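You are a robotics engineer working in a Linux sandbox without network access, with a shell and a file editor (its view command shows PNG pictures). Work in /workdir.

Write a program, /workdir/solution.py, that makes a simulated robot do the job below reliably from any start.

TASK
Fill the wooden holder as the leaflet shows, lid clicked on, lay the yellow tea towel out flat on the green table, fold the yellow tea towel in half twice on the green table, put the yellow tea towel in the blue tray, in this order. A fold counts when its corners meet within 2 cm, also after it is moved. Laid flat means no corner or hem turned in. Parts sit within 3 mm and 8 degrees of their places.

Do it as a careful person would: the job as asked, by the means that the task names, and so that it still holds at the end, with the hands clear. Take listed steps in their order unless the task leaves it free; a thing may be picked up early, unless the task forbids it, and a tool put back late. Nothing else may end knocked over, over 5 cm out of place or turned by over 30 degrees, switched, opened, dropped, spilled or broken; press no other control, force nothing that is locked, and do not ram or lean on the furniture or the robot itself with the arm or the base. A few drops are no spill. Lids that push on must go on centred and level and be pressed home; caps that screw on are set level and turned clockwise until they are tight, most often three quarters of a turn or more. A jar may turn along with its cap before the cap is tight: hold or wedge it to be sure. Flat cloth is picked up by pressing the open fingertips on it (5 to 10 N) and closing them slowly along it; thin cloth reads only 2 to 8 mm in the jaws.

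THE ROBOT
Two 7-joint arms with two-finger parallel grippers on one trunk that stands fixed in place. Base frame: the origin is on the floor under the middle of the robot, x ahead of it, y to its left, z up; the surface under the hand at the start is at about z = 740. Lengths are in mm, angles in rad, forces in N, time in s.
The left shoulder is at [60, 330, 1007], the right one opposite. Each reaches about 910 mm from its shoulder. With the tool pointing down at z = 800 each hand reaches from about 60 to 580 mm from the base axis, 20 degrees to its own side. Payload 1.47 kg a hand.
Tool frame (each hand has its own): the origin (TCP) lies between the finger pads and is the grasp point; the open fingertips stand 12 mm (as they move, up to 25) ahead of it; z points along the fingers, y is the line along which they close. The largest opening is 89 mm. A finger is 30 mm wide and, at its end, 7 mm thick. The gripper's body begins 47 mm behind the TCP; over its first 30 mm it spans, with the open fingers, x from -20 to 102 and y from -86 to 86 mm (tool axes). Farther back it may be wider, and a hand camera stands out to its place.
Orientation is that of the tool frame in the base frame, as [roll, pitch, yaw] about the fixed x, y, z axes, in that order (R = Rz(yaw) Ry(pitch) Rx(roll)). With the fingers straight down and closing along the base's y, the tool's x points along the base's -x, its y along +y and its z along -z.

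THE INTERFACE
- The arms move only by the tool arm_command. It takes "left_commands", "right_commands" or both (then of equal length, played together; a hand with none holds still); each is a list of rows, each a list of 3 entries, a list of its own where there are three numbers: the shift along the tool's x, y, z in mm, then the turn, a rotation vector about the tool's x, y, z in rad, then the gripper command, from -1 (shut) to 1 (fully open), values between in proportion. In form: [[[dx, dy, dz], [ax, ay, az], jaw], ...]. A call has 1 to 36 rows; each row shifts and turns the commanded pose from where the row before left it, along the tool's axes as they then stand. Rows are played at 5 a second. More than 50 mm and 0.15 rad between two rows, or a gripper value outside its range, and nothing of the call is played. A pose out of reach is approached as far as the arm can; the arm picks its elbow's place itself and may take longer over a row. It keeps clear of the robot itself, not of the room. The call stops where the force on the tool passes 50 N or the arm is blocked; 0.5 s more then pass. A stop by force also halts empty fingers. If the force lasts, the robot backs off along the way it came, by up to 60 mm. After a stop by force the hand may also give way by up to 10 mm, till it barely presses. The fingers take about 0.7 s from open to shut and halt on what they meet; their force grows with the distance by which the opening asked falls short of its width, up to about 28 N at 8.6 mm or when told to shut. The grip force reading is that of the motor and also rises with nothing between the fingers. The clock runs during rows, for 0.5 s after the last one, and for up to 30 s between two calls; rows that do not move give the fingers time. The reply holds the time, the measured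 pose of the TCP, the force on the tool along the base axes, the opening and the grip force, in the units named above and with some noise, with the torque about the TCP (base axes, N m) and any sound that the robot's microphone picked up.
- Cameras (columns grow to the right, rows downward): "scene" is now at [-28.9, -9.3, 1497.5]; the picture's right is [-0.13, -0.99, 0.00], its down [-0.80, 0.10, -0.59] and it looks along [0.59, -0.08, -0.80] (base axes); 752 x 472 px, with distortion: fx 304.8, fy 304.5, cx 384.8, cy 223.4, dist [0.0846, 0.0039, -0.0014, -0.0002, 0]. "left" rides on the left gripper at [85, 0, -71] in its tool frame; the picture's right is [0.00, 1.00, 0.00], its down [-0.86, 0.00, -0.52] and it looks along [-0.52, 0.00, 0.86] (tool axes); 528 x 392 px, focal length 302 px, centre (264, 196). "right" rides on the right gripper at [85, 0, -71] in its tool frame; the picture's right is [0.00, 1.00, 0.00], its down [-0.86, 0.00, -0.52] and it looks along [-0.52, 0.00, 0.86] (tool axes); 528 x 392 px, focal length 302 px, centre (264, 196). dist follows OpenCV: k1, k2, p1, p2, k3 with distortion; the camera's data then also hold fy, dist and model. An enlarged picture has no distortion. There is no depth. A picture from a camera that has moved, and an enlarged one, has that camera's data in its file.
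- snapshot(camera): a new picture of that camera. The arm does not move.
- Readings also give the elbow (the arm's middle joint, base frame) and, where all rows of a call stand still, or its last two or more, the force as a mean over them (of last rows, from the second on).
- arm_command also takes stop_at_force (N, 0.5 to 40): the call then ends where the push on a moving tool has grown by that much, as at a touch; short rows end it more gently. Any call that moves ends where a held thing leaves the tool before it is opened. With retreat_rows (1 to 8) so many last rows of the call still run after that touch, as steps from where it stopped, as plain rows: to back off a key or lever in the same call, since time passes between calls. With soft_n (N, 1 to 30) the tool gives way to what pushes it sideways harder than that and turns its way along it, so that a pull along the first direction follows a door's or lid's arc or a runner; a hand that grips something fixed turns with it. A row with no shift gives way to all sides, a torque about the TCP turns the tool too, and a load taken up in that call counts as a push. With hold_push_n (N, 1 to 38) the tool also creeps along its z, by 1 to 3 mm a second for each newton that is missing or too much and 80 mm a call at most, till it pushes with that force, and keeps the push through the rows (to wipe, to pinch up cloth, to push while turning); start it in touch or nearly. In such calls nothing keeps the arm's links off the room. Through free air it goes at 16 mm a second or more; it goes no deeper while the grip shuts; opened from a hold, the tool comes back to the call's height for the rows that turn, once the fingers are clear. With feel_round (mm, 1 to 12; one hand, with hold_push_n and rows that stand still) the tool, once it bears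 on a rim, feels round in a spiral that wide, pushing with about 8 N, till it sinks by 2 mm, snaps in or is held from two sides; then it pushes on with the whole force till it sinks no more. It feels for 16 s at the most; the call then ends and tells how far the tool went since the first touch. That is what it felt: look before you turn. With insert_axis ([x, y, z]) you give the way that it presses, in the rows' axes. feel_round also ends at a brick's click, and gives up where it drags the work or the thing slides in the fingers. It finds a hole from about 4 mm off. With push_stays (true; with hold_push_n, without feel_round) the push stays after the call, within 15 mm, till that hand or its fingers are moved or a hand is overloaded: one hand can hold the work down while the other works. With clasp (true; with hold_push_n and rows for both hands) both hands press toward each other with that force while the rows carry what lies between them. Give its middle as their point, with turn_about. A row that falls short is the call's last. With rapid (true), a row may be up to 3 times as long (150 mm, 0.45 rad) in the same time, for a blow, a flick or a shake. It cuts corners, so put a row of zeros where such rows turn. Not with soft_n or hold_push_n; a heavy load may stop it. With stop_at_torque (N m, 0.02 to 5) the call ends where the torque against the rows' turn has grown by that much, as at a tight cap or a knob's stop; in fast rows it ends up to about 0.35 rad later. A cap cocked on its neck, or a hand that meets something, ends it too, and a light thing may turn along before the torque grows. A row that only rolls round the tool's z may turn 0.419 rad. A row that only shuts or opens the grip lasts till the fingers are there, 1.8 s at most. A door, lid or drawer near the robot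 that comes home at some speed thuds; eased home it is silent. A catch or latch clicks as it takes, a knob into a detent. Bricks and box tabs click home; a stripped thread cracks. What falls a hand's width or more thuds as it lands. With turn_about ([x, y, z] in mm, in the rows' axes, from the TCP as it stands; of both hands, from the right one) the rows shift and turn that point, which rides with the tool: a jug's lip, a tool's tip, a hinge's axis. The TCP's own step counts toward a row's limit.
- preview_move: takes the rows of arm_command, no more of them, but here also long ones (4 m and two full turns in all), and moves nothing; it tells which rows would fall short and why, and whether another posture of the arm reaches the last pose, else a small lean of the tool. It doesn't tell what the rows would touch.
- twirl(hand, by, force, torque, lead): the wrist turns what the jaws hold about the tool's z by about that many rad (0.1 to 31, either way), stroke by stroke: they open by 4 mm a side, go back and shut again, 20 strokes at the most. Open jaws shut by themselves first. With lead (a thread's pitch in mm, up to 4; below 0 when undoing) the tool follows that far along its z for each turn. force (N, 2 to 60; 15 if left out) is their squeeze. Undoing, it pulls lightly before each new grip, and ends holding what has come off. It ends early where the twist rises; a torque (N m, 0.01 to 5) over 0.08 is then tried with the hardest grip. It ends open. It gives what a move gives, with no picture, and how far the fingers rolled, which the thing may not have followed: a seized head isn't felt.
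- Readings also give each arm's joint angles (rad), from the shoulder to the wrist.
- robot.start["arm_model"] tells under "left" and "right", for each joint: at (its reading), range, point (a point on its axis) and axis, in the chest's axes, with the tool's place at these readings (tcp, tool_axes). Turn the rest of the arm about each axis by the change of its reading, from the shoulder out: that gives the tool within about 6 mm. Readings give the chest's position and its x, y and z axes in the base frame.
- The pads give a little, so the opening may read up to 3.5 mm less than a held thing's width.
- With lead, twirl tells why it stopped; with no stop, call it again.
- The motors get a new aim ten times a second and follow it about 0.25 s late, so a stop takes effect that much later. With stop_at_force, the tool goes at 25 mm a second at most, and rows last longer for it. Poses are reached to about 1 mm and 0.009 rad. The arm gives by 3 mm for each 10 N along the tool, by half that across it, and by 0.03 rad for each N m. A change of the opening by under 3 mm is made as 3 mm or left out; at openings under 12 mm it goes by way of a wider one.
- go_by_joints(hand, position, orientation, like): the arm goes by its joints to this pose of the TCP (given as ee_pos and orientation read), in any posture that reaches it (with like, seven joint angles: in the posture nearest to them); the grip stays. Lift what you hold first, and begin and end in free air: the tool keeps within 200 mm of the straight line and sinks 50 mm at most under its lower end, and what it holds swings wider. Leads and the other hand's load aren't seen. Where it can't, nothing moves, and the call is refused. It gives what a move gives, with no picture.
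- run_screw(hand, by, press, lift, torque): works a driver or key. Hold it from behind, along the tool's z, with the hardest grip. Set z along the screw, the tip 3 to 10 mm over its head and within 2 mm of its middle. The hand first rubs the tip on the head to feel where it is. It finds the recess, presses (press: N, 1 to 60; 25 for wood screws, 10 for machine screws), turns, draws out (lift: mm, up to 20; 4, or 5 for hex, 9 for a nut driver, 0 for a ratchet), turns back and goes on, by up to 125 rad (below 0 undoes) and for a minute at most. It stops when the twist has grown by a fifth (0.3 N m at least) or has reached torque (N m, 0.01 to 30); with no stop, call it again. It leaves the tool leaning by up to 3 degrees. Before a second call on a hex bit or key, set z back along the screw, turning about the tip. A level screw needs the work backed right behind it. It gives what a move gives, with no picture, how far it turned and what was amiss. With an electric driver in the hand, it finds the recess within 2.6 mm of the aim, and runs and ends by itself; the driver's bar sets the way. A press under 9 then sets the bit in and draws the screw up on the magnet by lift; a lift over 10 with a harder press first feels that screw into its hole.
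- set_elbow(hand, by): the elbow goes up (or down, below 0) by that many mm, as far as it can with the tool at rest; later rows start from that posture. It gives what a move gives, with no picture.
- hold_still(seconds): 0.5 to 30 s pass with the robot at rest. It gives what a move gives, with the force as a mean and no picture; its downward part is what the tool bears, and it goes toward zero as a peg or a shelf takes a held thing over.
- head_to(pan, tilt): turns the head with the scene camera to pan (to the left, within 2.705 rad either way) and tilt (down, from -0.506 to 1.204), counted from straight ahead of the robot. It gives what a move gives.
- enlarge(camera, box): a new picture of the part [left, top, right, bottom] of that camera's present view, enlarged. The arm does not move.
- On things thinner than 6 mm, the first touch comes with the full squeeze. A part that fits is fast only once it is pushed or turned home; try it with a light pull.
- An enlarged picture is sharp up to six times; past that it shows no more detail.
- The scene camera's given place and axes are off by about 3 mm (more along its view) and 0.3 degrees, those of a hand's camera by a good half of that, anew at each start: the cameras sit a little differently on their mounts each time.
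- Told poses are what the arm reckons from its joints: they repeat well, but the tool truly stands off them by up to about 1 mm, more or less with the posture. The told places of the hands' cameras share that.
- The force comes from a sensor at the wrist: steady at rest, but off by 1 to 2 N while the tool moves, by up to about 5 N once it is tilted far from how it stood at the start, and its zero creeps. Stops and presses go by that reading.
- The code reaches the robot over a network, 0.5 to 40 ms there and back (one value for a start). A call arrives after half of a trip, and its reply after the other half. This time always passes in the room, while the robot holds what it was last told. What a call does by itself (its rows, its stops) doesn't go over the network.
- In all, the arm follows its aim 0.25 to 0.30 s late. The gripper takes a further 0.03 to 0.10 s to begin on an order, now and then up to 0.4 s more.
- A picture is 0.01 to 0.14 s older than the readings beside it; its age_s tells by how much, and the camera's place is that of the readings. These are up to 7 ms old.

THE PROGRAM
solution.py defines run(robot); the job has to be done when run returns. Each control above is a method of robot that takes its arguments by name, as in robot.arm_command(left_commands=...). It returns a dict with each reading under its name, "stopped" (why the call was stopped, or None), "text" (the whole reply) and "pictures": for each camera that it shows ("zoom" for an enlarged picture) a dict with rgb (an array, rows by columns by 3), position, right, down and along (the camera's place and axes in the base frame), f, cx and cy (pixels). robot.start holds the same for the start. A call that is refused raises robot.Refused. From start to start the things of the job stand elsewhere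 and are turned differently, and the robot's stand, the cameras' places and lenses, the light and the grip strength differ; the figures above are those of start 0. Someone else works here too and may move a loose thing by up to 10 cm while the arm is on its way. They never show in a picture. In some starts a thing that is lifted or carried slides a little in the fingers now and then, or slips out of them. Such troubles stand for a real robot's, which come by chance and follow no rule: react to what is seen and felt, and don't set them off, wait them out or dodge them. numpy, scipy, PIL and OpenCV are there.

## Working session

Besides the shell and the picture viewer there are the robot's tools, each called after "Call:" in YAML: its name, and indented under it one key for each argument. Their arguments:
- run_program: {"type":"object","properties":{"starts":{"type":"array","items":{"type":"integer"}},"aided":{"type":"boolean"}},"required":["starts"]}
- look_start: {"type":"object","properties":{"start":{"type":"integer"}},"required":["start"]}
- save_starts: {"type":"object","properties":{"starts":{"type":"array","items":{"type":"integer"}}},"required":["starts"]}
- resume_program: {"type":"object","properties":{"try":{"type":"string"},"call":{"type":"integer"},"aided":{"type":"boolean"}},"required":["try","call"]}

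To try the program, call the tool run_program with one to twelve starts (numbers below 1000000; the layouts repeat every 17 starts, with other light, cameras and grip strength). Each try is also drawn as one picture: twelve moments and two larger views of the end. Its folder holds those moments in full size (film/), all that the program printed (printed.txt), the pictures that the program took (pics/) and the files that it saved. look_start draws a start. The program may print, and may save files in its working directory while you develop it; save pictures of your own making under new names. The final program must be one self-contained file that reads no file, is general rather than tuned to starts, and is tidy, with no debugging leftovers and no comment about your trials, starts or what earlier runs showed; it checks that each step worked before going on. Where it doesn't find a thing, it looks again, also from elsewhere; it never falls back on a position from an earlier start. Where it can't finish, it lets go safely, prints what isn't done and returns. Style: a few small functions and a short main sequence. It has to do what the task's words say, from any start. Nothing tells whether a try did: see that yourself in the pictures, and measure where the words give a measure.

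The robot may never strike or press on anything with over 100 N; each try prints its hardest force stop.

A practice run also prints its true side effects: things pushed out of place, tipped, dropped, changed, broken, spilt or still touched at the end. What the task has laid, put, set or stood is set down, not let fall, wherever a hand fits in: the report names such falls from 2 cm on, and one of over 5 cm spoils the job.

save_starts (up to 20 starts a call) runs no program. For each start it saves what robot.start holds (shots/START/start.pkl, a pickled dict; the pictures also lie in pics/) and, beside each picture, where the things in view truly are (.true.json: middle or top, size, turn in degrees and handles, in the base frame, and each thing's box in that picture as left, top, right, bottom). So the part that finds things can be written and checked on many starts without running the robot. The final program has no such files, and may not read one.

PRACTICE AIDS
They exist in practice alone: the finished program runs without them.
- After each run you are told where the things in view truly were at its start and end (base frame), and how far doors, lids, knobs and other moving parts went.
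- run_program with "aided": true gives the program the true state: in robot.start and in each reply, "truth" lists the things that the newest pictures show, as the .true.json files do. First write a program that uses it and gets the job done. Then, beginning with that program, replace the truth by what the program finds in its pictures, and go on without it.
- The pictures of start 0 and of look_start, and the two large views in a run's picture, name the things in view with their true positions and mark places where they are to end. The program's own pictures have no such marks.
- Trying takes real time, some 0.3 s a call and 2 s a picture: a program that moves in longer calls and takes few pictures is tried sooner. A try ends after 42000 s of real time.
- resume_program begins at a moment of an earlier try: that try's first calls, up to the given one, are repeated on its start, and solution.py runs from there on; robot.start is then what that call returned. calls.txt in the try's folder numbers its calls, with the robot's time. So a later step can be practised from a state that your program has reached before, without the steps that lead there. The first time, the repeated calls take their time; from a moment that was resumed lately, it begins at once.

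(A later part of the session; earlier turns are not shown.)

View /workdir/view/m.png

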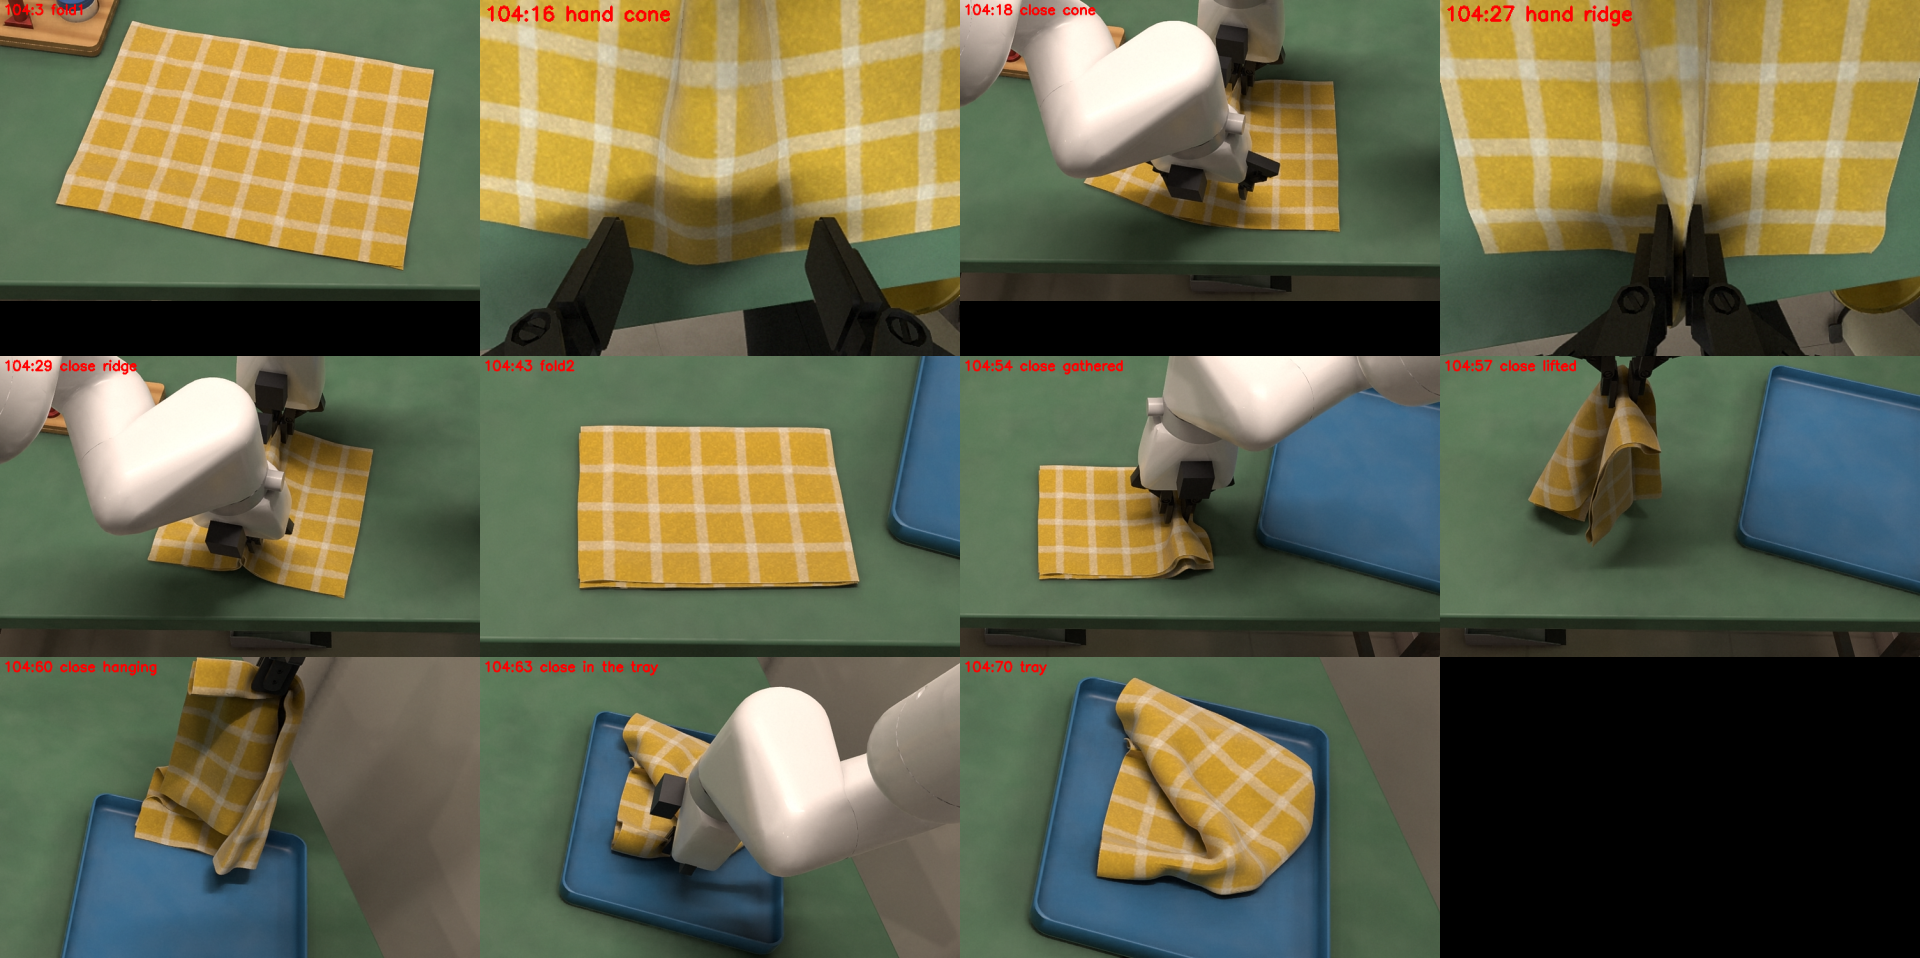

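```bash
cd /workdir; for r in 034_start68 035_start71 036_start80 037_start71 038_start71 033_start55; do echo == $r; grep -E "CARRY|SCOOP|FOLD2|TRAY|VARIANT|LOST" runs/$r/notes.txt | tail -9 | cut -c1-220; done; grep -n "def scoop" -A32 runs/034_start68/solution.py; grep -n "def scoop" -A16 runs/033_start55/solution.py
```

```text
== 034_start68
[441 774s] FOLD2 area 37 [224. 144. 225. 166.] [0.79, 0.78, 0.76, 0.58] [[415, -42, 742], [413, -41, 743], [416, -41, 746], [423, -41, 741]] open 0.25 top 767.0 sides [2. 4. 9. 8.] diag [ 4. 10.]
== 035_start71
== 036_start80
== 037_start71
== 038_start71
[9 60s] ASTRAY 23.13 {'left': array([-22.26,   3.11,   5.45,   0.03,   0.16,   0.  ])} head pan, tilt: [-0.079, 0.99]
== 033_start55
[561 1000s] FOLD2 area 38 [156. 238. 156. 227.] [0.82, 0.57, 0.11, 0.1] [[604, 110, 741], [600, 128, 745], [603, 128, 743], [608, 112, 742]] open 0.27 top 762.0 sides [19.  4. 17.  5.] diag [18. 18.]
[561 1000s] CARRY ridge
[578 1032s] FOLD2 area 38 [158. 215. 167. 220.] [0.77, 0.24, 0.22, 0.08] [[583, 73, 741], [581, 87, 748], [583, 90, 745], [587, 79, 743]] open 0.27 top 761.0 sides [16.  5. 12.  7.] diag [17. 11.]
[578 1032s] CARRY 0.0
[584 1045s] LOST
[590 1052s] FOLD2 area 35 [158. 198. 163. 215.] [0.8, 0.42, 0.12, 0.11, 0.05] [[589, 88, 741], [582, 95, 748], [585, 99, 746], [594, 95, 742]] open 0.25 top 775.0 sides [12.  5. 11.  9.] diag [13. 13.]
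[590 1052s] CARRY 0.03
[596 1065s] LOST
[602 1072s] FOLD2 area 35 [159. 200. 164. 218.] [0.83, 0.42, 0.14, 0.09, 0.04] [[599, 105, 741], [593, 111, 749], [594, 115, 745], [605, 111, 741]] open 0.25 top 782.0 sides [12.  6. 12.  8.] diag [12. 14.]
1569:    def scoop(self, crease):
1570-        """Grips all layers at the middle of the crease: one finger pins them while the other pushes them up."""
1571-        ahead, gap = heading(crease.outward), 78
1572-        if TRY["carry"] == "ridge":
1573-            p = self.aim("right", crease, pinch_pose("right", crease.xy - 24 * ahead, crease.outward, 60, 0)[1])
1574-            if not self.pinch({"right": (p, crease.outward)}, 60, 16):
1575-                raise Lost
1576-            return 24
1577-        p = self.aim("right", crease, pinch_pose("right", crease.xy - 21 * ahead, crease.outward + np.pi / 2, gap, 0)[1])
1578-        p = tips_at(p - np.r_[0, 0, 0, 0, TRY["carry"] * ahead], placed(p, [0, 0, -finger_reach(gap)]), gap)
1579-        if not self.pinch({"right": (p, crease.outward)}, gap, 0, -ahead) or self.rig.width("right") < 7:
1580-            raise Lost
1581-        return 45
1582-
1583-    def put_away(self, cloth):
1584-        """Draws the folded towel by its crease over the rim into the tray."""
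1585-        hand, crease, (tray, turn) = "right", cloth.sides()[1], self.tray
```

```bash
cd /workdir/dev; wc -l *.py; cat build.sh var.sh e5.py e19.py dbg.py
```

```text
   261 base.py
   173 cloth.py
   140 cloth0.py
   142 cloth4.py
    62 dbg.py
    26 e1.py
    32 e10.py
    32 e11.py
    40 e12.py
    17 e13.py
    42 e14.py
    32 e15.py
    60 e16.py
    10 e17.py
    10 e18.py
    16 e19.py
    34 e2.py
    10 e3.py
    14 e4.py
    21 e5.py
    15 e6.py
    22 e7.py
    40 e8.py
    47 e9.py
     4 edit.py
    74 explib.py
   103 fit.py
   412 holder.py
   347 holder0.py
    34 kin.py
    29 m1.py
    43 m10.py
     9 m11.py
    23 m12.py
    31 m13.py
     8 m14.py
    10 m15.py
    17 m16.py
    19 m17.py
    17 m18.py
    11 m19.py
    51 m2.py
    19 m20.py
    19 m21.py
     6 m22.py
    22 m23.py
    14 m24.py
    17 m25.py
    29 m26.py
    23 m27.py
    20 m28.py
    18 m29.py
    20 m3.py
    15 m30.py
    20 m31.py
    18 m32.py
    18 m33.py
    36 m4.py
    10 m5.py
     9 m6.py
     5 m7.py
    15 m8.py
    28 m9.py
    38 mock.py
    16 mont.py
    36 off.py
   260 parts.py
   585 towel.py
   324 towel0.py
   369 towel1.py
   382 towel2.py
   450 towel3.py
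   515 towel4.py
   511 towel5.py
   525 towel6.py
   573 towel7.py
  7505 total
cd /workdir/dev; cat base.py fit.py parts.py holder.py cloth.py towel.py dbg.py $1 > ../solution.py; python3 -m py_compile ../solution.py
sh /workdir/dev/build.sh $1; echo "V.update($2)" >> /workdir/solution.py
def run(robot):
    robot = Tap(robot); rig = Rig(robot)
    rig.clear_hands()
    table = rig.seek(find_table, "green table")[1]
    f = Filling(rig, table)
    try:
        f.fill()
    except Trouble as e:
        note('TROUBLE', e); print(e); return
    note('PART1 DONE real', time.time()-robot.t0, 'scene error', rig.scene_error, 'holder', f.holder, f.doubtful)
    rig.clear_hands()
    table = rig.seek(find_table, "green table")[1]
    t = Towel(rig, table, f.holder)
    TRY['limit'] = robot.t + 1200
    TRY['deep'] = int(RNG.choice([47, 54])); note('VARIANT', TRY['deep'])
    try:
        t.tidy()
    except Trouble as e:
        note('TROUBLE', e); print(e)
    rig.clear_hands()
    note('real', time.time()-robot.t0)
def run(robot):
    robot = Tap(robot); rig = Rig(robot)
    TRY.update(V); note('VARIANT', V)
    rig.parked = set(SIDE); rig.scene_error = np.array(V.get("err", [2.99, 2.47, -4.56]))
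    table = find_table(rig.view('scene'))
    th = robot.truth['wooden holder']
    t = Towel(rig, table, pose(th['centre'][:2], TABLE, np.radians(th['yaw'])))
    try:
        cloth = t.observe('fold1'); t.closed_side = V.get('side', 1)
        if cloth.area > 55000:
            t.quarter(cloth); cloth = t.observe('fold2')
        t.put_away(cloth); t.is_put_away(t.observe('tray'))
    except (Trouble, Lost) as e:
        note('TROUBLE', repr(e))
    note('real', time.time()-robot.t0)
V = {}

# ---- development helpers
import pickle, time, os
np.set_printoptions(precision=2, suppress=True, linewidth=200)
TAP = None; LOG = []
class Tap:
    """Wraps the robot: keeps the truth."""
    def __init__(s, robot):
        global TAP
        TAP = s
        s._r = robot; s.start = robot.start; s.Refused = robot.Refused; s.truth = {}; s.n = 0; s.last = None; s.t0 = time.time(); s.t = 0
        s._note(robot.start)
    def _note(s, r):
        for t in r.get('truth') or []: s.truth[t['name']] = t
        s.last = r; s.t = r.get('time', s.t)
        return r
    def __getattr__(s, name):
        def f(**kw):
            r = getattr(s._r, name)(**kw); s.n += 1
            if 'sound' in r.get('text', '') or 'heard' in r.get('text', ''): note('SOUND', [l for l in r['text'].split('\n') if 'sound' in l or 'heard' in l])
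            return s._note(r)
        return f
def note(*a):
    with open('notes.txt', 'a') as f:
        print(f'[{TAP.n} {TAP.t:.0f}s]', *[round(float(x), 2) if isinstance(x, (float, np.floating)) else x for x in a], file=f)
def keep(tag, v, **kw):
    with open('log.pkl', 'ab') as f:
        pickle.dump(dict(tag=tag, n=TAP.n, **(vars(v) if v is not None else {}), **kw), f)
def show(g, tag, h):
    r = g.state
    note(f"{tag} {h[0]} {np.round(g.pose(h)[:3],1).tolist()} {np.round(g.pose(h)[3:],2).tolist()} F={r[h+'_contact_force']} w={r[h+'_grip_width']} {'STOP '+r['stopped'][:70] if r['stopped'] else ''}")
def towel_state():
    t = TAP.truth.get('yellow tea towel')
    if not t: return ()
    C = np.array(t['own_corners'])
    return (C.astype(int).tolist(), 'open', t['lies_open'], 'top', t['top_z'], 'sides', np.linalg.norm(C - np.roll(C, -1, 0), axis=1).round(), 'diag', np.linalg.norm(C[:2] - C[2:], axis=1).round())
def towel_note(tag, view, cloth):
    note(tag.upper(), 'area', round(cloth.area / 1000), cloth.lengths().round(), [round(float(c.quality), 2) for c in cloth.corners[:5]], *towel_state())
    keep(tag, view, truth=TAP.truth.get('yellow tea towel'), low=cloth.grid.low, high=cloth.grid.xy[-1, -1])
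def hold_note(h):
    note('HOLD', 'hem' if h.poses else 'loose', 'same' if h.same_face else 'flip', ''.join(k[0] for k in h.cornered) or '-', h.worth,
         *[f"{k[0]}{s.quality:.1f} {s.xy.round().tolist()} {true_miss(s.xy)}" for k, s in h.spots.items()], *[p[3:] for p in (h.poses or {}).values()])
def towel_peek(rig, tag, *a, view=None):
    v = view or rig.view('scene')
    note('  ' + tag, *a, *towel_state())
    keep('peek ' + tag, v, truth=TAP.truth.get('yellow tea towel'))
def towel_close(rig, tag, xy, *a):
    v = rig.view('scene')
    note('  ' + tag, *a, *towel_state())
    keep('close ' + tag, rig.close_view('scene', v, prism(box(340, 340) + xy[:2], TABLE, TABLE + 120)), truth=TAP.truth.get('yellow tea towel'))
def true_miss(xy):
    t = TAP.truth.get('yellow tea towel')
    return 'miss %d' % np.linalg.norm(np.array(t['own_corners'])[:, :2] - xy, axis=1).min() if t else ''
def ridge_note(t, near, tag):
    T = TAP.truth.get('yellow tea towel'); d = None
    if T:
        t.rig.view('scene'); C = np.array(TAP.truth['yellow tea towel']['own_corners'], float)
        d = (C[:, :2] - t.tips(near)[:2]) @ heading(t.edge()[3] + np.pi / 2)
    note('RIDGE', tag, 'true', None if d is None else d.round(), 'w', t.rig.width(near), t.rig.width(OTHER[near]))
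def hand_close(rig, hand, tag, p):
    v = rig.view(hand); keep('hand ' + tag, v); keep('close ' + tag, rig.close_view('scene', rig.view('scene'), prism(box(400, 400) + p[:2] + [80, 0], TABLE, TABLE + 60)))
    note('  ' + tag, *towel_state())
```

```bash
cd /workdir/dev; sed -n 1,420p towel.py
```

```text
# ---------------------------------------------------------------- handling the towel

RNG = np.random.default_rng()
TRY = dict(force=8, until=14, gap2=78, fgap=78, in2=35, nod=0.4, slide=8, ahead=75, seq=1, lift=16, bal=0, lag=0,
           deep=40, pgap=66, puntil=14, pnod=0.3, open=66, away=0, low=18, past=10, pdrift=1)
TRAY = np.array([299.0, 229.0])
HIGH = 470  # held at this height, the towel hangs free


def pinch_pose(hand, xy, turns, gap, least_pitch=0.0, later=0.0):
    """The effort and the hand's pose with the fingertips down at xy, at the easiest of these headings.

    The wrist must have room to turn on by `later`.
    """
    ahead, choices = bearing(hand, xy), []
    for turn, penalty in turns:
        twist = wrap(turn - ahead)
        way, most = heading(turn) * np.sign(np.cos(twist)), max(abs(twist), abs(twist + later))
        for pitch in np.arange(least_pitch, 0.66 * (most < 2.55), 0.05):
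            place = at_height(xy + 12 * np.sin(pitch) * way, TABLE + 15 * np.sin(pitch))
            p = tips_at(pose(xy, 0, ahead + twist, pitch * way), place, gap)
            if in_reach(hand, raised(p, 50)):
                choices.append((pitch * (4 if np.cos(twist) > 0 else 8) + penalty + 0.3 * most, p))
                break
    return min(choices, key=lambda choice: choice[0], default=(np.inf, None))


def along(line, leeway=0):
    """The hand's headings for a ridge along the line, or askew by so many steps, each with its penalty."""
    return [(line + flip + skew, abs(skew)) for flip in (0, np.pi) for skew in np.arange(-leeway, leeway + 1) * np.pi / 12]


@dataclass
class Spot:
    """A place for a pinch."""
    xy: np.ndarray
    outward: float  # heading of the ridge that the fingers make, toward the towel's edge
    gap: float
    quality: float = 1.0


def spot_inside(corner):
    """The pinch for a place of the outline. Heaped cloth seems to reach farther from the head than it does."""
    true = corner.quality > TRUE_CORNER
    inset = 31 if true else 36 + 20 * max(np.cos(corner.outward - angle_of(corner.xy)), 0)
    return Spot(corner.xy - inset * heading(corner.outward), corner.outward, 46 if true else 56, corner.quality)


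def spot_on_hem(hem, end, distance):
    """The pinch with the ridge along a hem, so far from its first (0) or last (1) point and facing that end."""
    k = len(hem.points) - 1 - distance if end else distance
    way = angle_of(np.diff(hem.points[max(k - 22, 0):k + 23][[0, -1]], axis=0)[0])
    return Spot(hem.points[k] + 30 * heading(way + np.pi / 2), way + np.pi * (not end), 40)


@dataclass
class Hold:
    """A way to take the towel."""
    worth: float
    spots: dict
    poses: dict = None  # for a hem: the hands' poses, to pinch it at once
    cornered: tuple = ()  # the hands that hold a true corner
    same_face: bool = False  # whether the hem is laid down with the same face up, and so not turned over


def passing_room(spots):
    """How far to its own side the nearer hand stays from the other arm; below zero where the arms cross."""
    near, far = sorted(spots, key=lambda hand: spots[hand].xy[0])
    return SIDE[near] * turned(spots[near].xy - SHOULDER[far], -bearing(far, spots[far].xy))[1]


def giving_way(hand, xy, other):
    """The lean of a hand that makes room for the other arm, which reaches past it."""
    crowding = np.clip(2 - SIDE[hand] * (xy[1] - other[1]) / 100, 0, 1) * np.clip((other[0] - xy[0]) / 100, 0, 1)
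    return 0.6 * crowding * heading(bearing(hand, xy))


class Towel:
    """Spreads, folds and carries the towel."""

    def __init__(self, rig, table, holder):
        self.rig, self.table, self.front = rig, table, table[0][0]
        self.lane = placed(holder, prism(box(*HOLDER[:2]), 0, 0))[:, 1].min() - 70  # the left hand's way past the holder
        self.grid = Map(table[0] - 40, table[1] + 40, 4)
        self.free, self.tray, self.missed = np.ones(self.grid.shape, bool), None, []
        self.turned_over = False  # whether it was last laid with the held hem on top, which then opens as it hangs
        self.stage = 0  # how many are done of: laid flat, folded once, folded twice, put away
        self.rounds = 50  # how many more times it may be lifted to spread it
        self.closed_side = None  # which side of the quartered towel the first fold makes
        self.twist = {}  # for each hand that holds cloth: its heading less that of the way out from the other hand

    def observe(self, tag="observe"):
        """The towel as the head sees it with the empty hands out of the way."""
        rig = self.rig
        rig.clear_hands()
        whole, cloth = rig.seek(self.spot_cloth, "towel")
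        self.tray = self.spot_tray(whole) or self.tray or rig.seek(self.spot_tray, "tray")[1]
        self.update_map(whole, cloth)
        frame = cloth.frame()
        close = rig.close_view("scene", whole, at_height(frame.mean(0) + 1.15 * (frame - frame.mean(0)), TABLE))
        cloth = self.cloth_in(close, frame.min(0) - 40, frame.max(0) + 40)
        self.update_map(close, cloth)
        towel_note(tag, close, cloth)
        return cloth

    def spot_cloth(self, view):
        cloth = Cloth(view, self.table[0] - [0, 40], self.table[1] + [0, 40], 2.5)
        return cloth if cloth.area > 5000 else None

    def spot_tray(self, view):
        """The tray's middle and heading, if the view shows about all of it."""
        grid = self.grid
        blue = largest_patch(ndimage.binary_opening(grid.layer(view, colours(view)["blue"], TABLE + 22) > 0.5))
        if blue.sum() * grid.cell ** 2 < 0.85 * TRAY.prod():
            return None
        frame = cv2.boxPoints(cv2.minAreaRect(np.float32(grid.xy[blue]))).astype(float)
        long_side = max(frame[1] - frame[0], frame[2] - frame[1], key=np.linalg.norm)
        return frame.mean(0), wrap(angle_of(long_side), np.pi)

    def update_map(self, view, cloth):
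        """Notes where the table is free. What the towel hides stays as it was."""
        grid, (low, high) = self.grid, self.table
        bare = ndimage.distance_transform_edt(cloth.grid.value(cloth.mask, grid.xy) < 0.5) > 3
        bare &= grid.layer(view, np.ones(view.rgb.shape[:2]), TABLE) > 0.5
        self.free[bare] = grid.layer(view, colours(view)["green"], TABLE)[bare] > 0.5
        inside = np.minimum(grid.xy - low, high - grid.xy).min(-1)
        free = ~ndimage.binary_opening(~self.free, np.ones((4, 4))) | (inside < 10)
        self.clear = (ndimage.distance_transform_edt(free) - ndimage.distance_transform_edt(~free)) * grid.cell
        self.room = np.minimum(self.clear, inside)
        self.clear = np.maximum(self.clear, self.depth_in_tray(grid.xy) - 12)  # fingers have room in the tray too

    def depth_in_tray(self, points):
        middle, turn = self.tray
        return (TRAY / 2 - abs(turned(points - middle, -turn))).min(-1)

    def cloth_in(self, view, low, high):
        return Cloth(view, np.maximum(low, [self.front - 10, -np.inf]), high)

    def leeway(self, middles, turn, length, width):
        """How far rectangles with these middles stay from things and from the table's edges."""
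        points = np.stack(np.meshgrid(np.linspace(-0.5, 0.5, 25) * length, np.linspace(-0.5, 0.5, 13) * width), -1)
        return self.grid.value(self.room, np.reshape(middles, (-1, 1, 2)) + turned(points.reshape(-1, 2), turn)).min(1)

    def place_for(self, length, width, turns=np.radians(np.arange(-12, 13, 2)), aside=None):
        """Middle and heading of a free place near the table's front, with the length running away from the robot."""
        middles = Map((self.front + length / 2, -250), (self.front + length / 2 + 90, 250), 5).xy.reshape(-1, 2)
        choices = []
        for turn in turns:
            clear = self.leeway(middles, turn, length, width)
            score = np.minimum(clear, 15) + 0.15 * np.minimum(clear, 50) - 0.2 * middles[:, 0] - 30 * abs(turn)
            score -= 0.03 * abs(middles[:, 1] + 200 * turn) if aside is None else 0.06 * abs(middles[:, 1] - aside)
            score -= 0.3 * np.maximum(np.linalg.norm(middles + turned([75, 112], turn) - SHOULDER["left"], axis=1) - 780, 0)
            choices.append((score.max(), middles[score.argmax()], turn, clear[score.argmax()]))
        note("place", *max(choices, key=lambda choice: choice[0])[1:])
        return max(choices, key=lambda choice: choice[0])[1:3]

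    def make_room(self):
        """Where the open towel would not fit beside the tray, nudges the tray's end that stands out a little aside."""
        place, slant = self.place_for(*TOWEL)
        outline = along_sides(place + turned(box(*TOWEL), slant), 10)[0]
        if self.depth_in_tray(outline).max() > -20:
            rig, hand, (middle, turn) = self.rig, "right", self.tray
            lever = np.clip(350 * turn, -100, 100)
            start, end = middle + turned([[lever, -78], [lever, -134 - 0.15 * abs(lever)]], turn)
            p = tips_at(upright(hand, end, TABLE + 60, turn), at_height(start, TABLE + 14), 0)
            rig.move({hand: [raised(p, 120), raised(p, 30)]}, gap=0, rest=1)
            if not rig.move({hand: p}, step=8, stop_at_force=4):
                rig.move({hand: p + np.r_[end - start, 0, 0, 0, 0]}, step=6, stop_at_force=15)
            note("NUDGED", self.tray, rig.pose(hand) - p, rig.force(hand))
            rig.park(hand)

    # -- holding

    def holding(self, hand, xy, z, outward, lean=(0, 0)):
        """The pose at which the held place is there, with its outer side turned that way."""
        now, ahead = self.rig.pose(hand)[3], bearing(hand, xy)
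        turn = now + wrap(outward + self.twist[hand] - now)
        p = upright(hand, xy, TABLE + z + 25, ahead + np.clip(turn - ahead, -2.6, 2.6), lean)
        return tips_at(p, at_height(xy, TABLE + z), 0)

    def tips(self, hand):
        return placed(self.rig.pose(hand), [0, 0, -finger_reach(0)]) - [0, 0, TABLE]

    def holds(self, hand):
        return self.rig.width(hand) > 0.5

    def carry(self, goals, step=25, **options):
        """Moves hands that hold cloth, and checks that they still do."""
        stopped = self.rig.move(goals, step=step, **options)
        if not all(map(self.holds, self.twist)):
            note("LOST", [self.rig.width(hand) for hand in self.twist], self.rig.state["stopped"])
            raise Lost
        if stopped and "stop_at_force" not in options:
            note("stopped", str(self.rig.state["stopped"])[:200])

    def edge(self):
        """How the two hands stand: the middle's x, y and height, the heading from right to left, the spacing."""
        left, right = self.tips("left"), self.tips("right")
        line = np.pi / 2 + wrap(angle_of(left - right) - np.pi / 2)
        return np.array([*(left + right) / 2, line, np.linalg.norm(left - right)])

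    def sweep(self, edges, step=25, tilts=None, nod=0.0, **options):
        """Takes the two hands through a list of edges. The fingers tilt toward each other, and nod toward the robot."""
        stops, goals = [self.edge()], {hand: [] for hand in SIDE}
        for edge in np.array(edges, float):
            count = 1 + int(np.linalg.norm((edge - stops[-1]) * [1, 1, 1, 300, 0]) / 75)
            stops += list(np.linspace(stops[-1], edge, count + 1)[1:])
        for (k, (x, y, z, line, spacing)), (hand, side) in product(enumerate(stops[1:], 1), SIDE.items()):
            own, other = [x, y] + side * spacing / 2 * np.outer([1, -1], heading(line))
            if tilts:
                lean = tilts[hand] * unit(other - own) + nod * k / (len(stops) - 1) * heading(line + np.pi / 2)
            else:
                lean = giving_way(hand, own, other) + np.clip((245 - spacing) / 150, 0, 0.4) * unit(other - own)
            goals[hand].append(self.holding(hand, own, z, line + (side - 1) * np.pi / 2, lean))
        self.carry(goals, step, **options)

    def touch(self, poses, gap):
        """Sets the fingertips on the cloth."""
        rig = self.rig
        for hand, p in poses.items():
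            rig.move({hand: raised(p, 30)}, gap=gap, step=25, rest=1)
            if np.linalg.norm(rig.pose(hand)[:2] - p[:2]) > 10:
                note("NOT REACHED", hand, rig.pose(hand) - p, rig.state["text"][-200:])
                raise Lost
            rig.move({hand: raised(p, -8)}, step=5, stop_at_force=4)
        if any(rig.pose(hand)[2] > p[2] + 18 for hand, p in poses.items()):
            note("NOT DOWN", [rig.pose(hand)[2] - p[2] for hand, p in poses.items()])
            raise Lost

    def rub(self, hands, start, end, force, drift=(0, 0)):
        """Takes pressing fingertips from one gap to another; the hands go `drift` far as a finger opens by 1."""
        rig, gaps = self.rig, [*np.linspace(start, end, 10), end]
        steps = [(np.r_[np.multiply(drift, (gap - start) / 2), finger_reach(late) - finger_reach(start), 0, 0, 0], gap)
                 for gap, late in zip(gaps, [start] * TRY["lag"] + gaps)]
        rig.play({hand: [(rig.pose(hand) + shift, gap) for shift, gap in steps] for hand in hands}, hold_push_n=force)

    def gather(self, outwards, gap, until=0, drift=(0, 0), lift=16):
        """Closes fingertips that touch the cloth along it. From the gap `until` on they shut clear of the table."""
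        rig = self.rig
        self.rub(outwards, gap, until, TRY["force"], drift)
        loads = [(rig.force(hand)[2], round(np.dot(rig.state[hand + "_torque"], tool_axes(rig.pose(hand))[:, 0]), 2)) for hand in outwards]
        if until:
            rig.move({hand: raised(rig.pose(hand), 6) for hand in outwards})
            rig.move({hand: rig.pose(hand) for hand in outwards}, gap=0, rest=1)
        w = [rig.width(hand) for hand in outwards]
        if lift:
            rig.move({hand: raised(rig.pose(hand), lift) for hand in outwards}, step=8)
        held = all(self.holds(hand) and rig.width(hand) < 25 for hand in outwards)
        note("PINCHED", "+".join(outwards), gap, until, TRY["force"], "ok" if held else "EMPTY", w, [rig.width(hand) for hand in outwards], *[rig.pose(hand)[3:] for hand in outwards], np.array(loads).tolist())
        self.twist.update({hand: rig.pose(hand)[3] - outward for hand, outward in outwards.items()})
        if not held:
            self.release(gap, outwards)
            raise Lost

    def release(self, gap=50, hands=SIDE):
        """Opens the fingers that hold cloth and lifts them off it."""
        rig, hands = self.rig, [hand for hand in hands if self.twist.pop(hand, None) is not None]
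        if hands:
            note("   release at", [self.tips(hand) for hand in hands])
            rig.move({hand: rig.pose(hand) for hand in hands}, gap=gap, rest=2)
            rig.move({hand: raised(rig.pose(hand), 60) for hand in hands}, step=30)

    def put_down(self):
        """After a mishap, lets whatever is still held sink onto the free middle of the table."""
        self.release(hands=[hand for hand in self.twist if not self.holds(hand)])
        if any(self.tips(hand)[2] > 60 or self.tips(hand)[0] < self.front for hand in self.twist):
            for hand in SIDE.keys() - self.twist.keys():
                self.rig.park(hand)
            y, ways = self.place_for(*TOWEL)[0][1], {}
            for hand in self.twist:
                own = y + 110 * SIDE[hand] * (len(self.twist) - 1)
                stops = [(self.tips(hand)[:2], 480), ((self.front + 300, own), 480), ((self.front + 150, own), 30)]
                ways[hand] = [self.holding(hand, xy, z, SIDE[hand] * np.pi / 2) for xy, z in stops]
            self.rig.move(ways, step=25)
        self.release()

    # -- spreading

    def hindrance(self, spot, p):
        """What speaks against a pinch: things or the table's edge by the fingers, and misses at that place."""
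        fingers = spot.xy + np.outer([-1, 0, 1], (spot.gap / 2 + 4) * heading(p[3] + np.pi / 2))
        cramped = self.grid.value(self.clear, fingers).min() < 13 or fingers[:, 0].min() < self.front + 6
        return 60 * cramped + 15 * sum(np.linalg.norm(spot.xy - xy) < 30 for xy in self.missed)

    def plan(self, hand, spot):
        """The effort and the pose of a pinch from which the hand can turn the ridge to its own side."""
        true = spot.quality > TRUE_CORNER
        effort, p = pinch_pose(hand, spot.xy, along(spot.outward, 1 if true else 3), spot.gap,
                               later=true * wrap(SIDE[hand] * np.pi / 2 - spot.outward))
        return (effort, p) if p is None else (effort + self.hindrance(spot, p), p)

    def loose_holds(self, cloth, chance):
        """Ways to take any places of the outline: far apart, and best of all a true corner for the left hand."""
        depth = ndimage.distance_transform_edt(cloth.mask) * cloth.grid.cell
        spots = [spot for spot in map(spot_inside, cloth.places()) if cloth.grid.value(depth, spot.xy[None])[0] > 12]
        worth = {(hand, k): 0.7 * np.tanh(3 * spot.quality) - 0.15 * self.plan(hand, spot)[0] + chance * RNG.random()
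                 for hand in SIDE for k, spot in enumerate(spots)}
        for (hand, k), value in worth.items():
            yield Hold(value - 2.5, {hand: spots[k]})
        for (i, a), (j, b) in permutations(enumerate(spots), 2):
            pair, apart = {"left": a, "right": b}, np.linalg.norm(a.xy - b.xy)
            if apart > 185 and passing_room(pair) > 40:
                value = 1.5 * (a.quality > TRUE_CORNER) + 0.003 * min(apart, 330) + 0.004 * min(passing_room(pair), 160)
                yield Hold(value + worth["left", i] + worth["right", j] - 1.4, pair)

    def hem_poses(self, spots):
        """The effort and the poses for two pinches on a hem, with the hands' cameras on the same side."""
        (near, far), room = sorted(spots, key=lambda hand: spots[hand].xy[0]), passing_room(spots)
        pitch = 0.4 * (spots[far].xy[0] - spots[near].xy[0] > 130 and room < 230)
        later, choices = wrap(np.pi / 2 - angle_of(spots["left"].xy - spots["right"].xy)), [(np.inf, None)]
        for flip in (0, np.pi) if room > 110 else ():
            plans = {hand: pinch_pose(hand, spot.xy, [(spot.outward + flip + np.pi * (hand == "left"), flip / 8)],
                                      spot.gap, pitch * (hand == near), later) for hand, spot in spots.items()}
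            if all(p is not None for _, p in plans.values()):
                effort = sum(effort + self.hindrance(spots[hand], p) for hand, (effort, p) in plans.items())
                choices.append((effort, {hand: plans[hand][1] for hand in (near, far)}))
        return min(choices, key=lambda choice: choice[0])

    def hem_holds(self, hem, chance):
        """Ways to take a hem: best of all a whole short one, by true corners, the left one first."""
        length, luck = len(hem.points), chance * RNG.random()
        for same_face, span in product((True, False), (300, 260, 225, 200)):
            ends = {"left": int(same_face), "right": int(not same_face)}
            first = "right" if hem.cornered[ends["right"]] > hem.cornered[ends["left"]] else "left"
            second, span = OTHER[first], min(span, length - (24 if hem.cornered[ends[OTHER[first]]] else 8))
            spots = {first: spot_on_hem(hem, ends[first], 24), second: spot_on_hem(hem, ends[second], length - span)}
            effort, poses = self.hem_poses(spots)
            if span > 192 and poses:
                cornered = [hand for hand in SIDE if hem.cornered[ends[hand]] and (hand == first or length - span < 30)]
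                faces_away = same_face and hem.points[-1, 1] - hem.points[0, 1] > 0.75 * length  # as it was let go
                worth = [0, 3 + same_face if "left" in cornered else 1.5, 3.3 + 3 * same_face][len(cornered)]
                worth += 2.5 * (abs(length - TOWEL[1]) < 19) - 3.5 * faces_away
                yield Hold(worth + span / 130 - 0.15 * effort + luck, spots, poses, cornered, same_face)

    def choose_hold(self, cloth, chance):
        holds = [*self.loose_holds(cloth, chance), *(hold for hem in cloth.hems() for hold in self.hem_holds(hem, 3 * chance))]
        hold = max(holds, key=lambda hold: hold.worth, default=None)
        if hold is None or hold.worth == -np.inf:
            raise Trouble("the towel is out of reach")
        hold_note(hold)
        return hold

    def pinch_hem(self, hold):
        for hand, p in hold.poses.items():
            self.rig.move({hand: [upright(hand, p, TABLE + 140, p[3], p[4:]), raised(p, 40)]}, gap=hold.spots[hand].gap)
        self.missed += [spot.xy for spot in hold.spots.values()]
        self.touch(hold.poses, hold.spots["left"].gap)
        self.gather({hand: spot.outward for hand, spot in hold.spots.items()}, hold.spots["left"].gap)

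    def pinch_spots(self, spots):
        """Pinches up places of the towel, the nearer one first."""
        for hand in sorted(spots, key=lambda hand: spots[hand].xy[0]):
            spot = spots[hand]
            p, outward = self.plan(hand, spot)[1], spot.outward
            self.rig.move({hand: upright(hand, p, TABLE + 140, p[3])}, gap=spot.gap)
            self.missed.append(spot.xy)
            self.touch({hand: p}, spot.gap)
            self.gather({hand: outward}, spot.gap)
            self.missed.pop()
            if spot.quality < TRUE_CORNER:
                self.twist[hand], outward = -1.3 * SIDE[hand], SIDE[hand] * np.pi / 2
            if len(self.twist) < len(spots):
                lean = giving_way(hand, spot.xy, spots[OTHER[hand]].xy) - [0, 0.2 * SIDE[hand]]
                self.carry({hand: self.holding(hand, spot.xy, 22, outward, lean)})

    def hang(self, stretch):
        """Lifts the towel, and pulls it taut between the hands if need be; tells how far it hangs down."""
        x, y, _, line, spacing = self.edge()
        spacing, high = max(spacing - 8, 180 * stretch), [self.front + 130, min(self.lane - 140, -40), HIGH, np.pi / 2]
        self.sweep([[x, y, 200, line, spacing], [*high, spacing]], 30, rest=3)
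        if stretch:
            self.sweep([[*high, 540]], 5, stop_at_force=2.5)
            self.sweep([[*high, self.edge()[4] - 6]])
        view, drops = self.rig.view("scene"), np.arange(100, HIGH, 5)
        points = np.stack(np.broadcast_arrays(high[0], high[1] + np.arange(-150, 151, 10), TABLE + HIGH - drops[:, None]), -1)
        seen = (sample(colours(view)["yellow"], view.pixels(points)) > 0.5).sum(1) > 1
        towel_peek(self.rig, "stretched", self.edge()[4], drops[seen].max(initial=100), view=view)
        return drops[seen].max(initial=100)

    def lay_forward(self, middle, turn, length, tilts=None, nod=0.0):
        """Draws what hangs from the hands over the table's front edge, so that it comes to lie behind them."""
        line, spacing, ahead = turn + np.pi / 2, self.edge()[4], heading(turn)
        start, end = middle - (middle[0] - self.front + 70) / ahead[0] * ahead, middle + (length / 2 - 28) * ahead
        tips = end + turned(box(110, spacing + 50), turn)
        low = 16 if self.grid.value(self.room, tips).min() > 0 else 42
        self.sweep([[*start, min(length + 30, HIGH), line, spacing], [*start, length / 2, line, spacing]], 30, tilts, rest=2)
        self.sweep([[*(end - 60 * ahead), low + 30, line, spacing], [*end, low, line, spacing]], 20, tilts, nod)

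    def lay_flat(self):
        """Lays the hanging towel down from its free hem on, till the held hem hangs over the table's front edge.

        When it is slid forward from there, the edge straightens what the pinches have creased.
        """
        middle, turn = self.place_for(*TOWEL)
        line, spacing, ahead = turn + np.pi / 2, self.edge()[4], heading(turn)
        brink = middle - (middle[0] - self.front) / ahead[0] * ahead
        end = (-70, -15) if self.front > 310 else (-55, 25)  # the trunk leaves less room before a near table
        way = [[*(brink + far * ahead), z, line, spacing] for far, z in [(370, HIGH), (370, 415), (290, 375), (-50, 26), end]]
        self.sweep(way[:1], rest=4)
        self.sweep(way[1:], 15)
        self.release()

    def slide(self, cloth):
        """Slides the open towel to its place, under the shut fingertips of both hands."""
        rig, (old, turn), (new, goal) = self.rig, cloth.lie(), self.place_for(*TOWEL)
        ahead, poses, shifts = np.clip((new - old)[0], -TRY["ahead"], TRY["ahead"]), {}, {}
        for hand, side in SIDE.items():
            start, end = old + turned([ahead, 112 * side], turn), new + turned([ahead, 112 * side], goal)
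            p = upright(hand, max(start, end, key=lambda xy: np.linalg.norm(xy - SHOULDER[hand])), TABLE + 60)
            poses[hand] = tips_at(p, at_height(start, TABLE + 15 * np.linalg.norm(p[4:])), 0)
            shifts[hand] = np.r_[end - start, 0, goal - turn, 0, 0]
        rig.move({hand: [raised(p, 130), raised(p, 40)] for hand, p in poses.items()}, gap=0)
        self.touch(poses, 0)
        rig.move({hand: rig.pose(hand) for hand in SIDE}, rest=2, hold_push_n=TRY["slide"])
        rig.move({hand: rig.pose(hand) + shifts[hand] for hand in SIDE}, step=10, hold_push_n=TRY["slide"])
        note("SLID", new - old, goal - turn, [rig.pose(hand) - poses[hand] for hand in SIDE], [rig.force(hand) for hand in SIDE], [p[4] for p in poses.values()])
        rig.move({hand: raised(rig.pose(hand), 60) for hand in SIDE}, step=20)
```

```bash
cd /workdir/dev; sed -n 420,590p towel.py
```

```text
    def settle(self):
        """Looks at the towel, and slides it to its place if it lies open but over the edge or against something."""
        cloth = self.observe()
        for _ in range(3):
            if not cloth.is_open(self.front):
                break
            now, best = (self.leeway(*place, *TOWEL)[0] for place in (cloth.lie(), self.place_for(*TOWEL)))
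            note("leeway", now, best)
            if now > min(4, best - 5):
                break
            self.slide(cloth)
            cloth = self.observe()
        return cloth

    def open_out(self, hold, ready):
        """Lifts the towel and lays it out, handy for the next hold; if it is ready for that, flat in its place."""
        self.pinch_hem(hold) if hold.poses else self.pinch_spots(hold.spots)
        self.missed.clear()
        if len(self.twist) == 1:
            hand, = self.twist
            self.carry({hand: self.holding(hand, self.tips(hand)[:2], 200, SIDE[hand] * np.pi / 2)})
            return self.put_down()
        drop = self.hang(stretch=not hold.poses)
        if ready and drop > 350 and len(hold.cornered) == 2 and not hold.same_face:
            note("released")
            return self.lay_flat()
        if hold.poses and hold.cornered and drop > 350:
            length, lane, turn = TOWEL[0], 85, -0.12
        elif hold.poses and "left" in hold.cornered:
            length, lane, turn = TOWEL[1], 5, -0.25
        else:
            length, lane, turn = min(drop + 70, TOWEL[0]), 140, 0
        left = np.array([self.front + 300, min(lane, self.lane)])
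        self.lay_forward(left + turned([length / 2 - 262, -self.edge()[4] / 2], turn), turn, length)
        self.release()
        self.turned_over = bool(hold.poses) and not hold.same_face

    def spread(self):
        """Works from any place to a corner and along the hems to a short one, and by that lays the towel out flat."""
        self.stage = 0
        for attempt in range(self.rounds):
            try:
                cloth = self.settle()
                if cloth.is_folded(0) and cloth.tips()[:, 0].min() > self.front - 6:
                    self.stage, self.rounds = 1, self.rounds - attempt
                    return cloth
                if TAP.t > TRY.get("limit", 1e9):
                    break
                ready, self.turned_over = self.turned_over and cloth.area > 0.88 * np.prod(TOWEL), False
                self.open_out(self.choose_hold(cloth, min(0.04 * attempt, 0.6)), ready)
            except Lost:
                self.put_down()
        raise Trouble("the towel does not lie flat")

    # -- folding

    def aim(self, hand, side, p):
        """Finds the middle of a side again with the hand's camera, and corrects the pose p for it."""
        if p is None:
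            note("NOT IN REACH")
            raise Lost
        above = upright(hand, p, TABLE + 280, p[3])
        self.rig.move({hand: above - np.r_[200 * above[4:], 0, 0, 0, 0]}, gap=FULL_GAP, rest=1)
        view = self.rig.view(hand)
        xy = self.cloth_in(view, side.xy - 290, side.xy + 290).middle_of(side)
        note("side", hand, side.xy, None if xy is None else xy - side.xy, side.outward, *towel_state())
        keep("side", view, xy=side.xy, outward=side.outward, truth=TAP.truth.get("yellow tea towel"))
        if xy is None:
            note("NOT THERE")
            raise Lost
        return p + np.r_[xy - side.xy, 0, 0, 0, 0]

    def hover(self, hand, side, inset, gap, turns, pitch=0.0):
        """Brings the open fingers over the very middle of a side; gives the pose for the pinch."""
        p = self.aim(hand, side, pinch_pose(hand, side.xy - inset * heading(side.outward), turns, gap, pitch)[1])
        self.rig.move({hand: raised(p, 40)}, gap=gap, step=30)
        return p

    def halve(self, cloth):
        """The first fold. It is laid a little askew, so that the arms can pass each other for the second."""
        sides = {"left": cloth.sides()[3], "right": cloth.sides()[1]}
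        self.touch({hand: self.hover(hand, side, 26, 36, along(side.outward)) for hand, side in sides.items()}, 36)
        self.gather({hand: side.outward for hand, side in sides.items()}, 36)
        x, y, _, line, spacing = self.edge()
        self.sweep([[x, y, TOWEL[0] / 2 + 30, line, spacing]], 15, rest=2)
        towel_peek(self.rig, "draped", spacing)
        place = self.place_for(TOWEL[0] / 2, TOWEL[1], (-0.2, 0.2))
        self.lay_forward(*place, TOWEL[0] / 2)
        self.release(30)

    def quarter(self, cloth):
        """The second fold, across the first."""
        hems, _, crease, _ = cloth.sides()
        near, far = ("left", "right") if hems.xy[1] > crease.xy[1] else ("right", "left")
        gap, fgap, until = TRY["gap2"], TRY["fgap"], TRY["until"]
        poses = {near: self.hover(near, hems, TRY["in2"], gap, along(hems.outward), 0.25),
                 far: self.hover(far, crease, 26, fgap, along(crease.outward))}
        if TRY["seq"]:
            self.touch({far: poses[far]}, fgap)
            self.gather({far: crease.outward}, fgap, until, lift=TRY["lift"])
            hand_close(self.rig, near, "cone", poses[near])
            self.touch({near: poses[near]}, gap)
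            self.gather({near: hems.outward}, gap, until)
        else:
            self.touch(poses, gap)
            self.gather({near: hems.outward, far: crease.outward}, gap, until)
        (x, y, _, line, spacing), tilts = self.edge(), {near: 0.25, far: 0.0}
        self.sweep([[x, y, 34, line, spacing]], 8, tilts)
        ridge_note(self, near, near)
        hand_close(self.rig, near, "ridge", poses[near])
        if TRY.get("stop"):
            raise Trouble("stop")
        self.sweep([[x, y, 175, line, spacing]], 15, tilts)
        self.sweep([[x - 50, y, 190, np.pi / 2, spacing]], 20, tilts, rest=2)
        towel_peek(self.rig, "draped", spacing)
        middle, turn = self.place_for(TOWEL[1] / 2 + 40, TOWEL[0] / 2, [0], self.tray[0][1] + 300)
        self.lay_forward(middle, turn, TOWEL[1] / 2, tilts, TRY["nod"])
        towel_peek(self.rig, "folded", spacing, self.rig.width("left"), self.rig.width("right"))
        self.release(30)
        self.closed_side = 2 + SIDE[far]

    # -- putting it away

    def put_away(self, cloth):
        """Gathers all layers at the end where the first fold joins them, and lays the towel lengthwise into the tray."""
        rig, hand, gap, end, (tray, turn) = self.rig, "right", TRY["pgap"], cloth.sides()[self.closed_side], self.tray
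        outward = turn + np.pi * (not TRY["away"])
        way, length = heading(outward), TOWEL[0] / 2 - TRY["deep"] - gap / 2
        self.touch({hand: self.hover(hand, end, TRY["deep"], gap, along(end.outward + np.pi / 2))}, gap)
        self.gather({hand: end.outward}, gap, TRY["puntil"], TRY["pdrift"] * heading(end.outward))
        xy = self.tips(hand)[:2]
        towel_close(self.rig, "gathered", xy)
        self.carry({hand: self.holding(hand, xy - 0.4 * length * heading(end.outward), length + 70, end.outward)}, 15)
        towel_close(self.rig, "lifted", xy)
        self.carry({hand: self.holding(hand, tray - 140 * way, length + 60, outward)}, 20, rest=2)
        towel_close(self.rig, "hanging", tray - 140 * way)
        stops = [(-115, length + 5, 0), (length - 112 + TRY["past"], TRY["low"], TRY["pnod"])]
        self.carry({hand: [self.holding(hand, tray + far * way, z, outward, -nod * way) for far, z, nod in stops]}, 12)
        towel_close(self.rig, "in the tray", tray)
        rig.move({hand: rig.pose(hand) + np.r_[TRY["open"] / 2 * way, 0, 0, 0, 0]}, gap=TRY["open"], step=10)
        self.release(TRY["open"])

    def is_put_away(self, cloth):
        """Whether the towel is in the tray and has kept its folded size. Its top seems farther from the head than it is."""
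        note("in tray?", self.depth_in_tray(cloth.outline()).min(), cloth.area)
        return self.depth_in_tray(cloth.outline()).min() > -25 and 24000 < cloth.area < 44000

    def tidy(self):
        """Spreads the towel, folds it twice and puts it away, going on each time from what is seen of it."""
        self.observe()
        self.make_room()
        cloth = self.spread()
        for _ in range(16):
            note("STAGE", self.stage)
            try:
                (self.halve, self.quarter, self.put_away)[self.stage - 1](cloth)
                self.stage += 1
            except Lost:
                self.put_down()
            cloth = self.observe(("observe", "fold1", "fold2", "tray")[self.stage - 1])
            if self.stage == 4 and self.is_put_away(cloth):
                return
            if self.stage == 4 or not cloth.is_folded(self.stage - 1):
                cloth = self.spread()
        raise Trouble("the towel does not take its folds")
```

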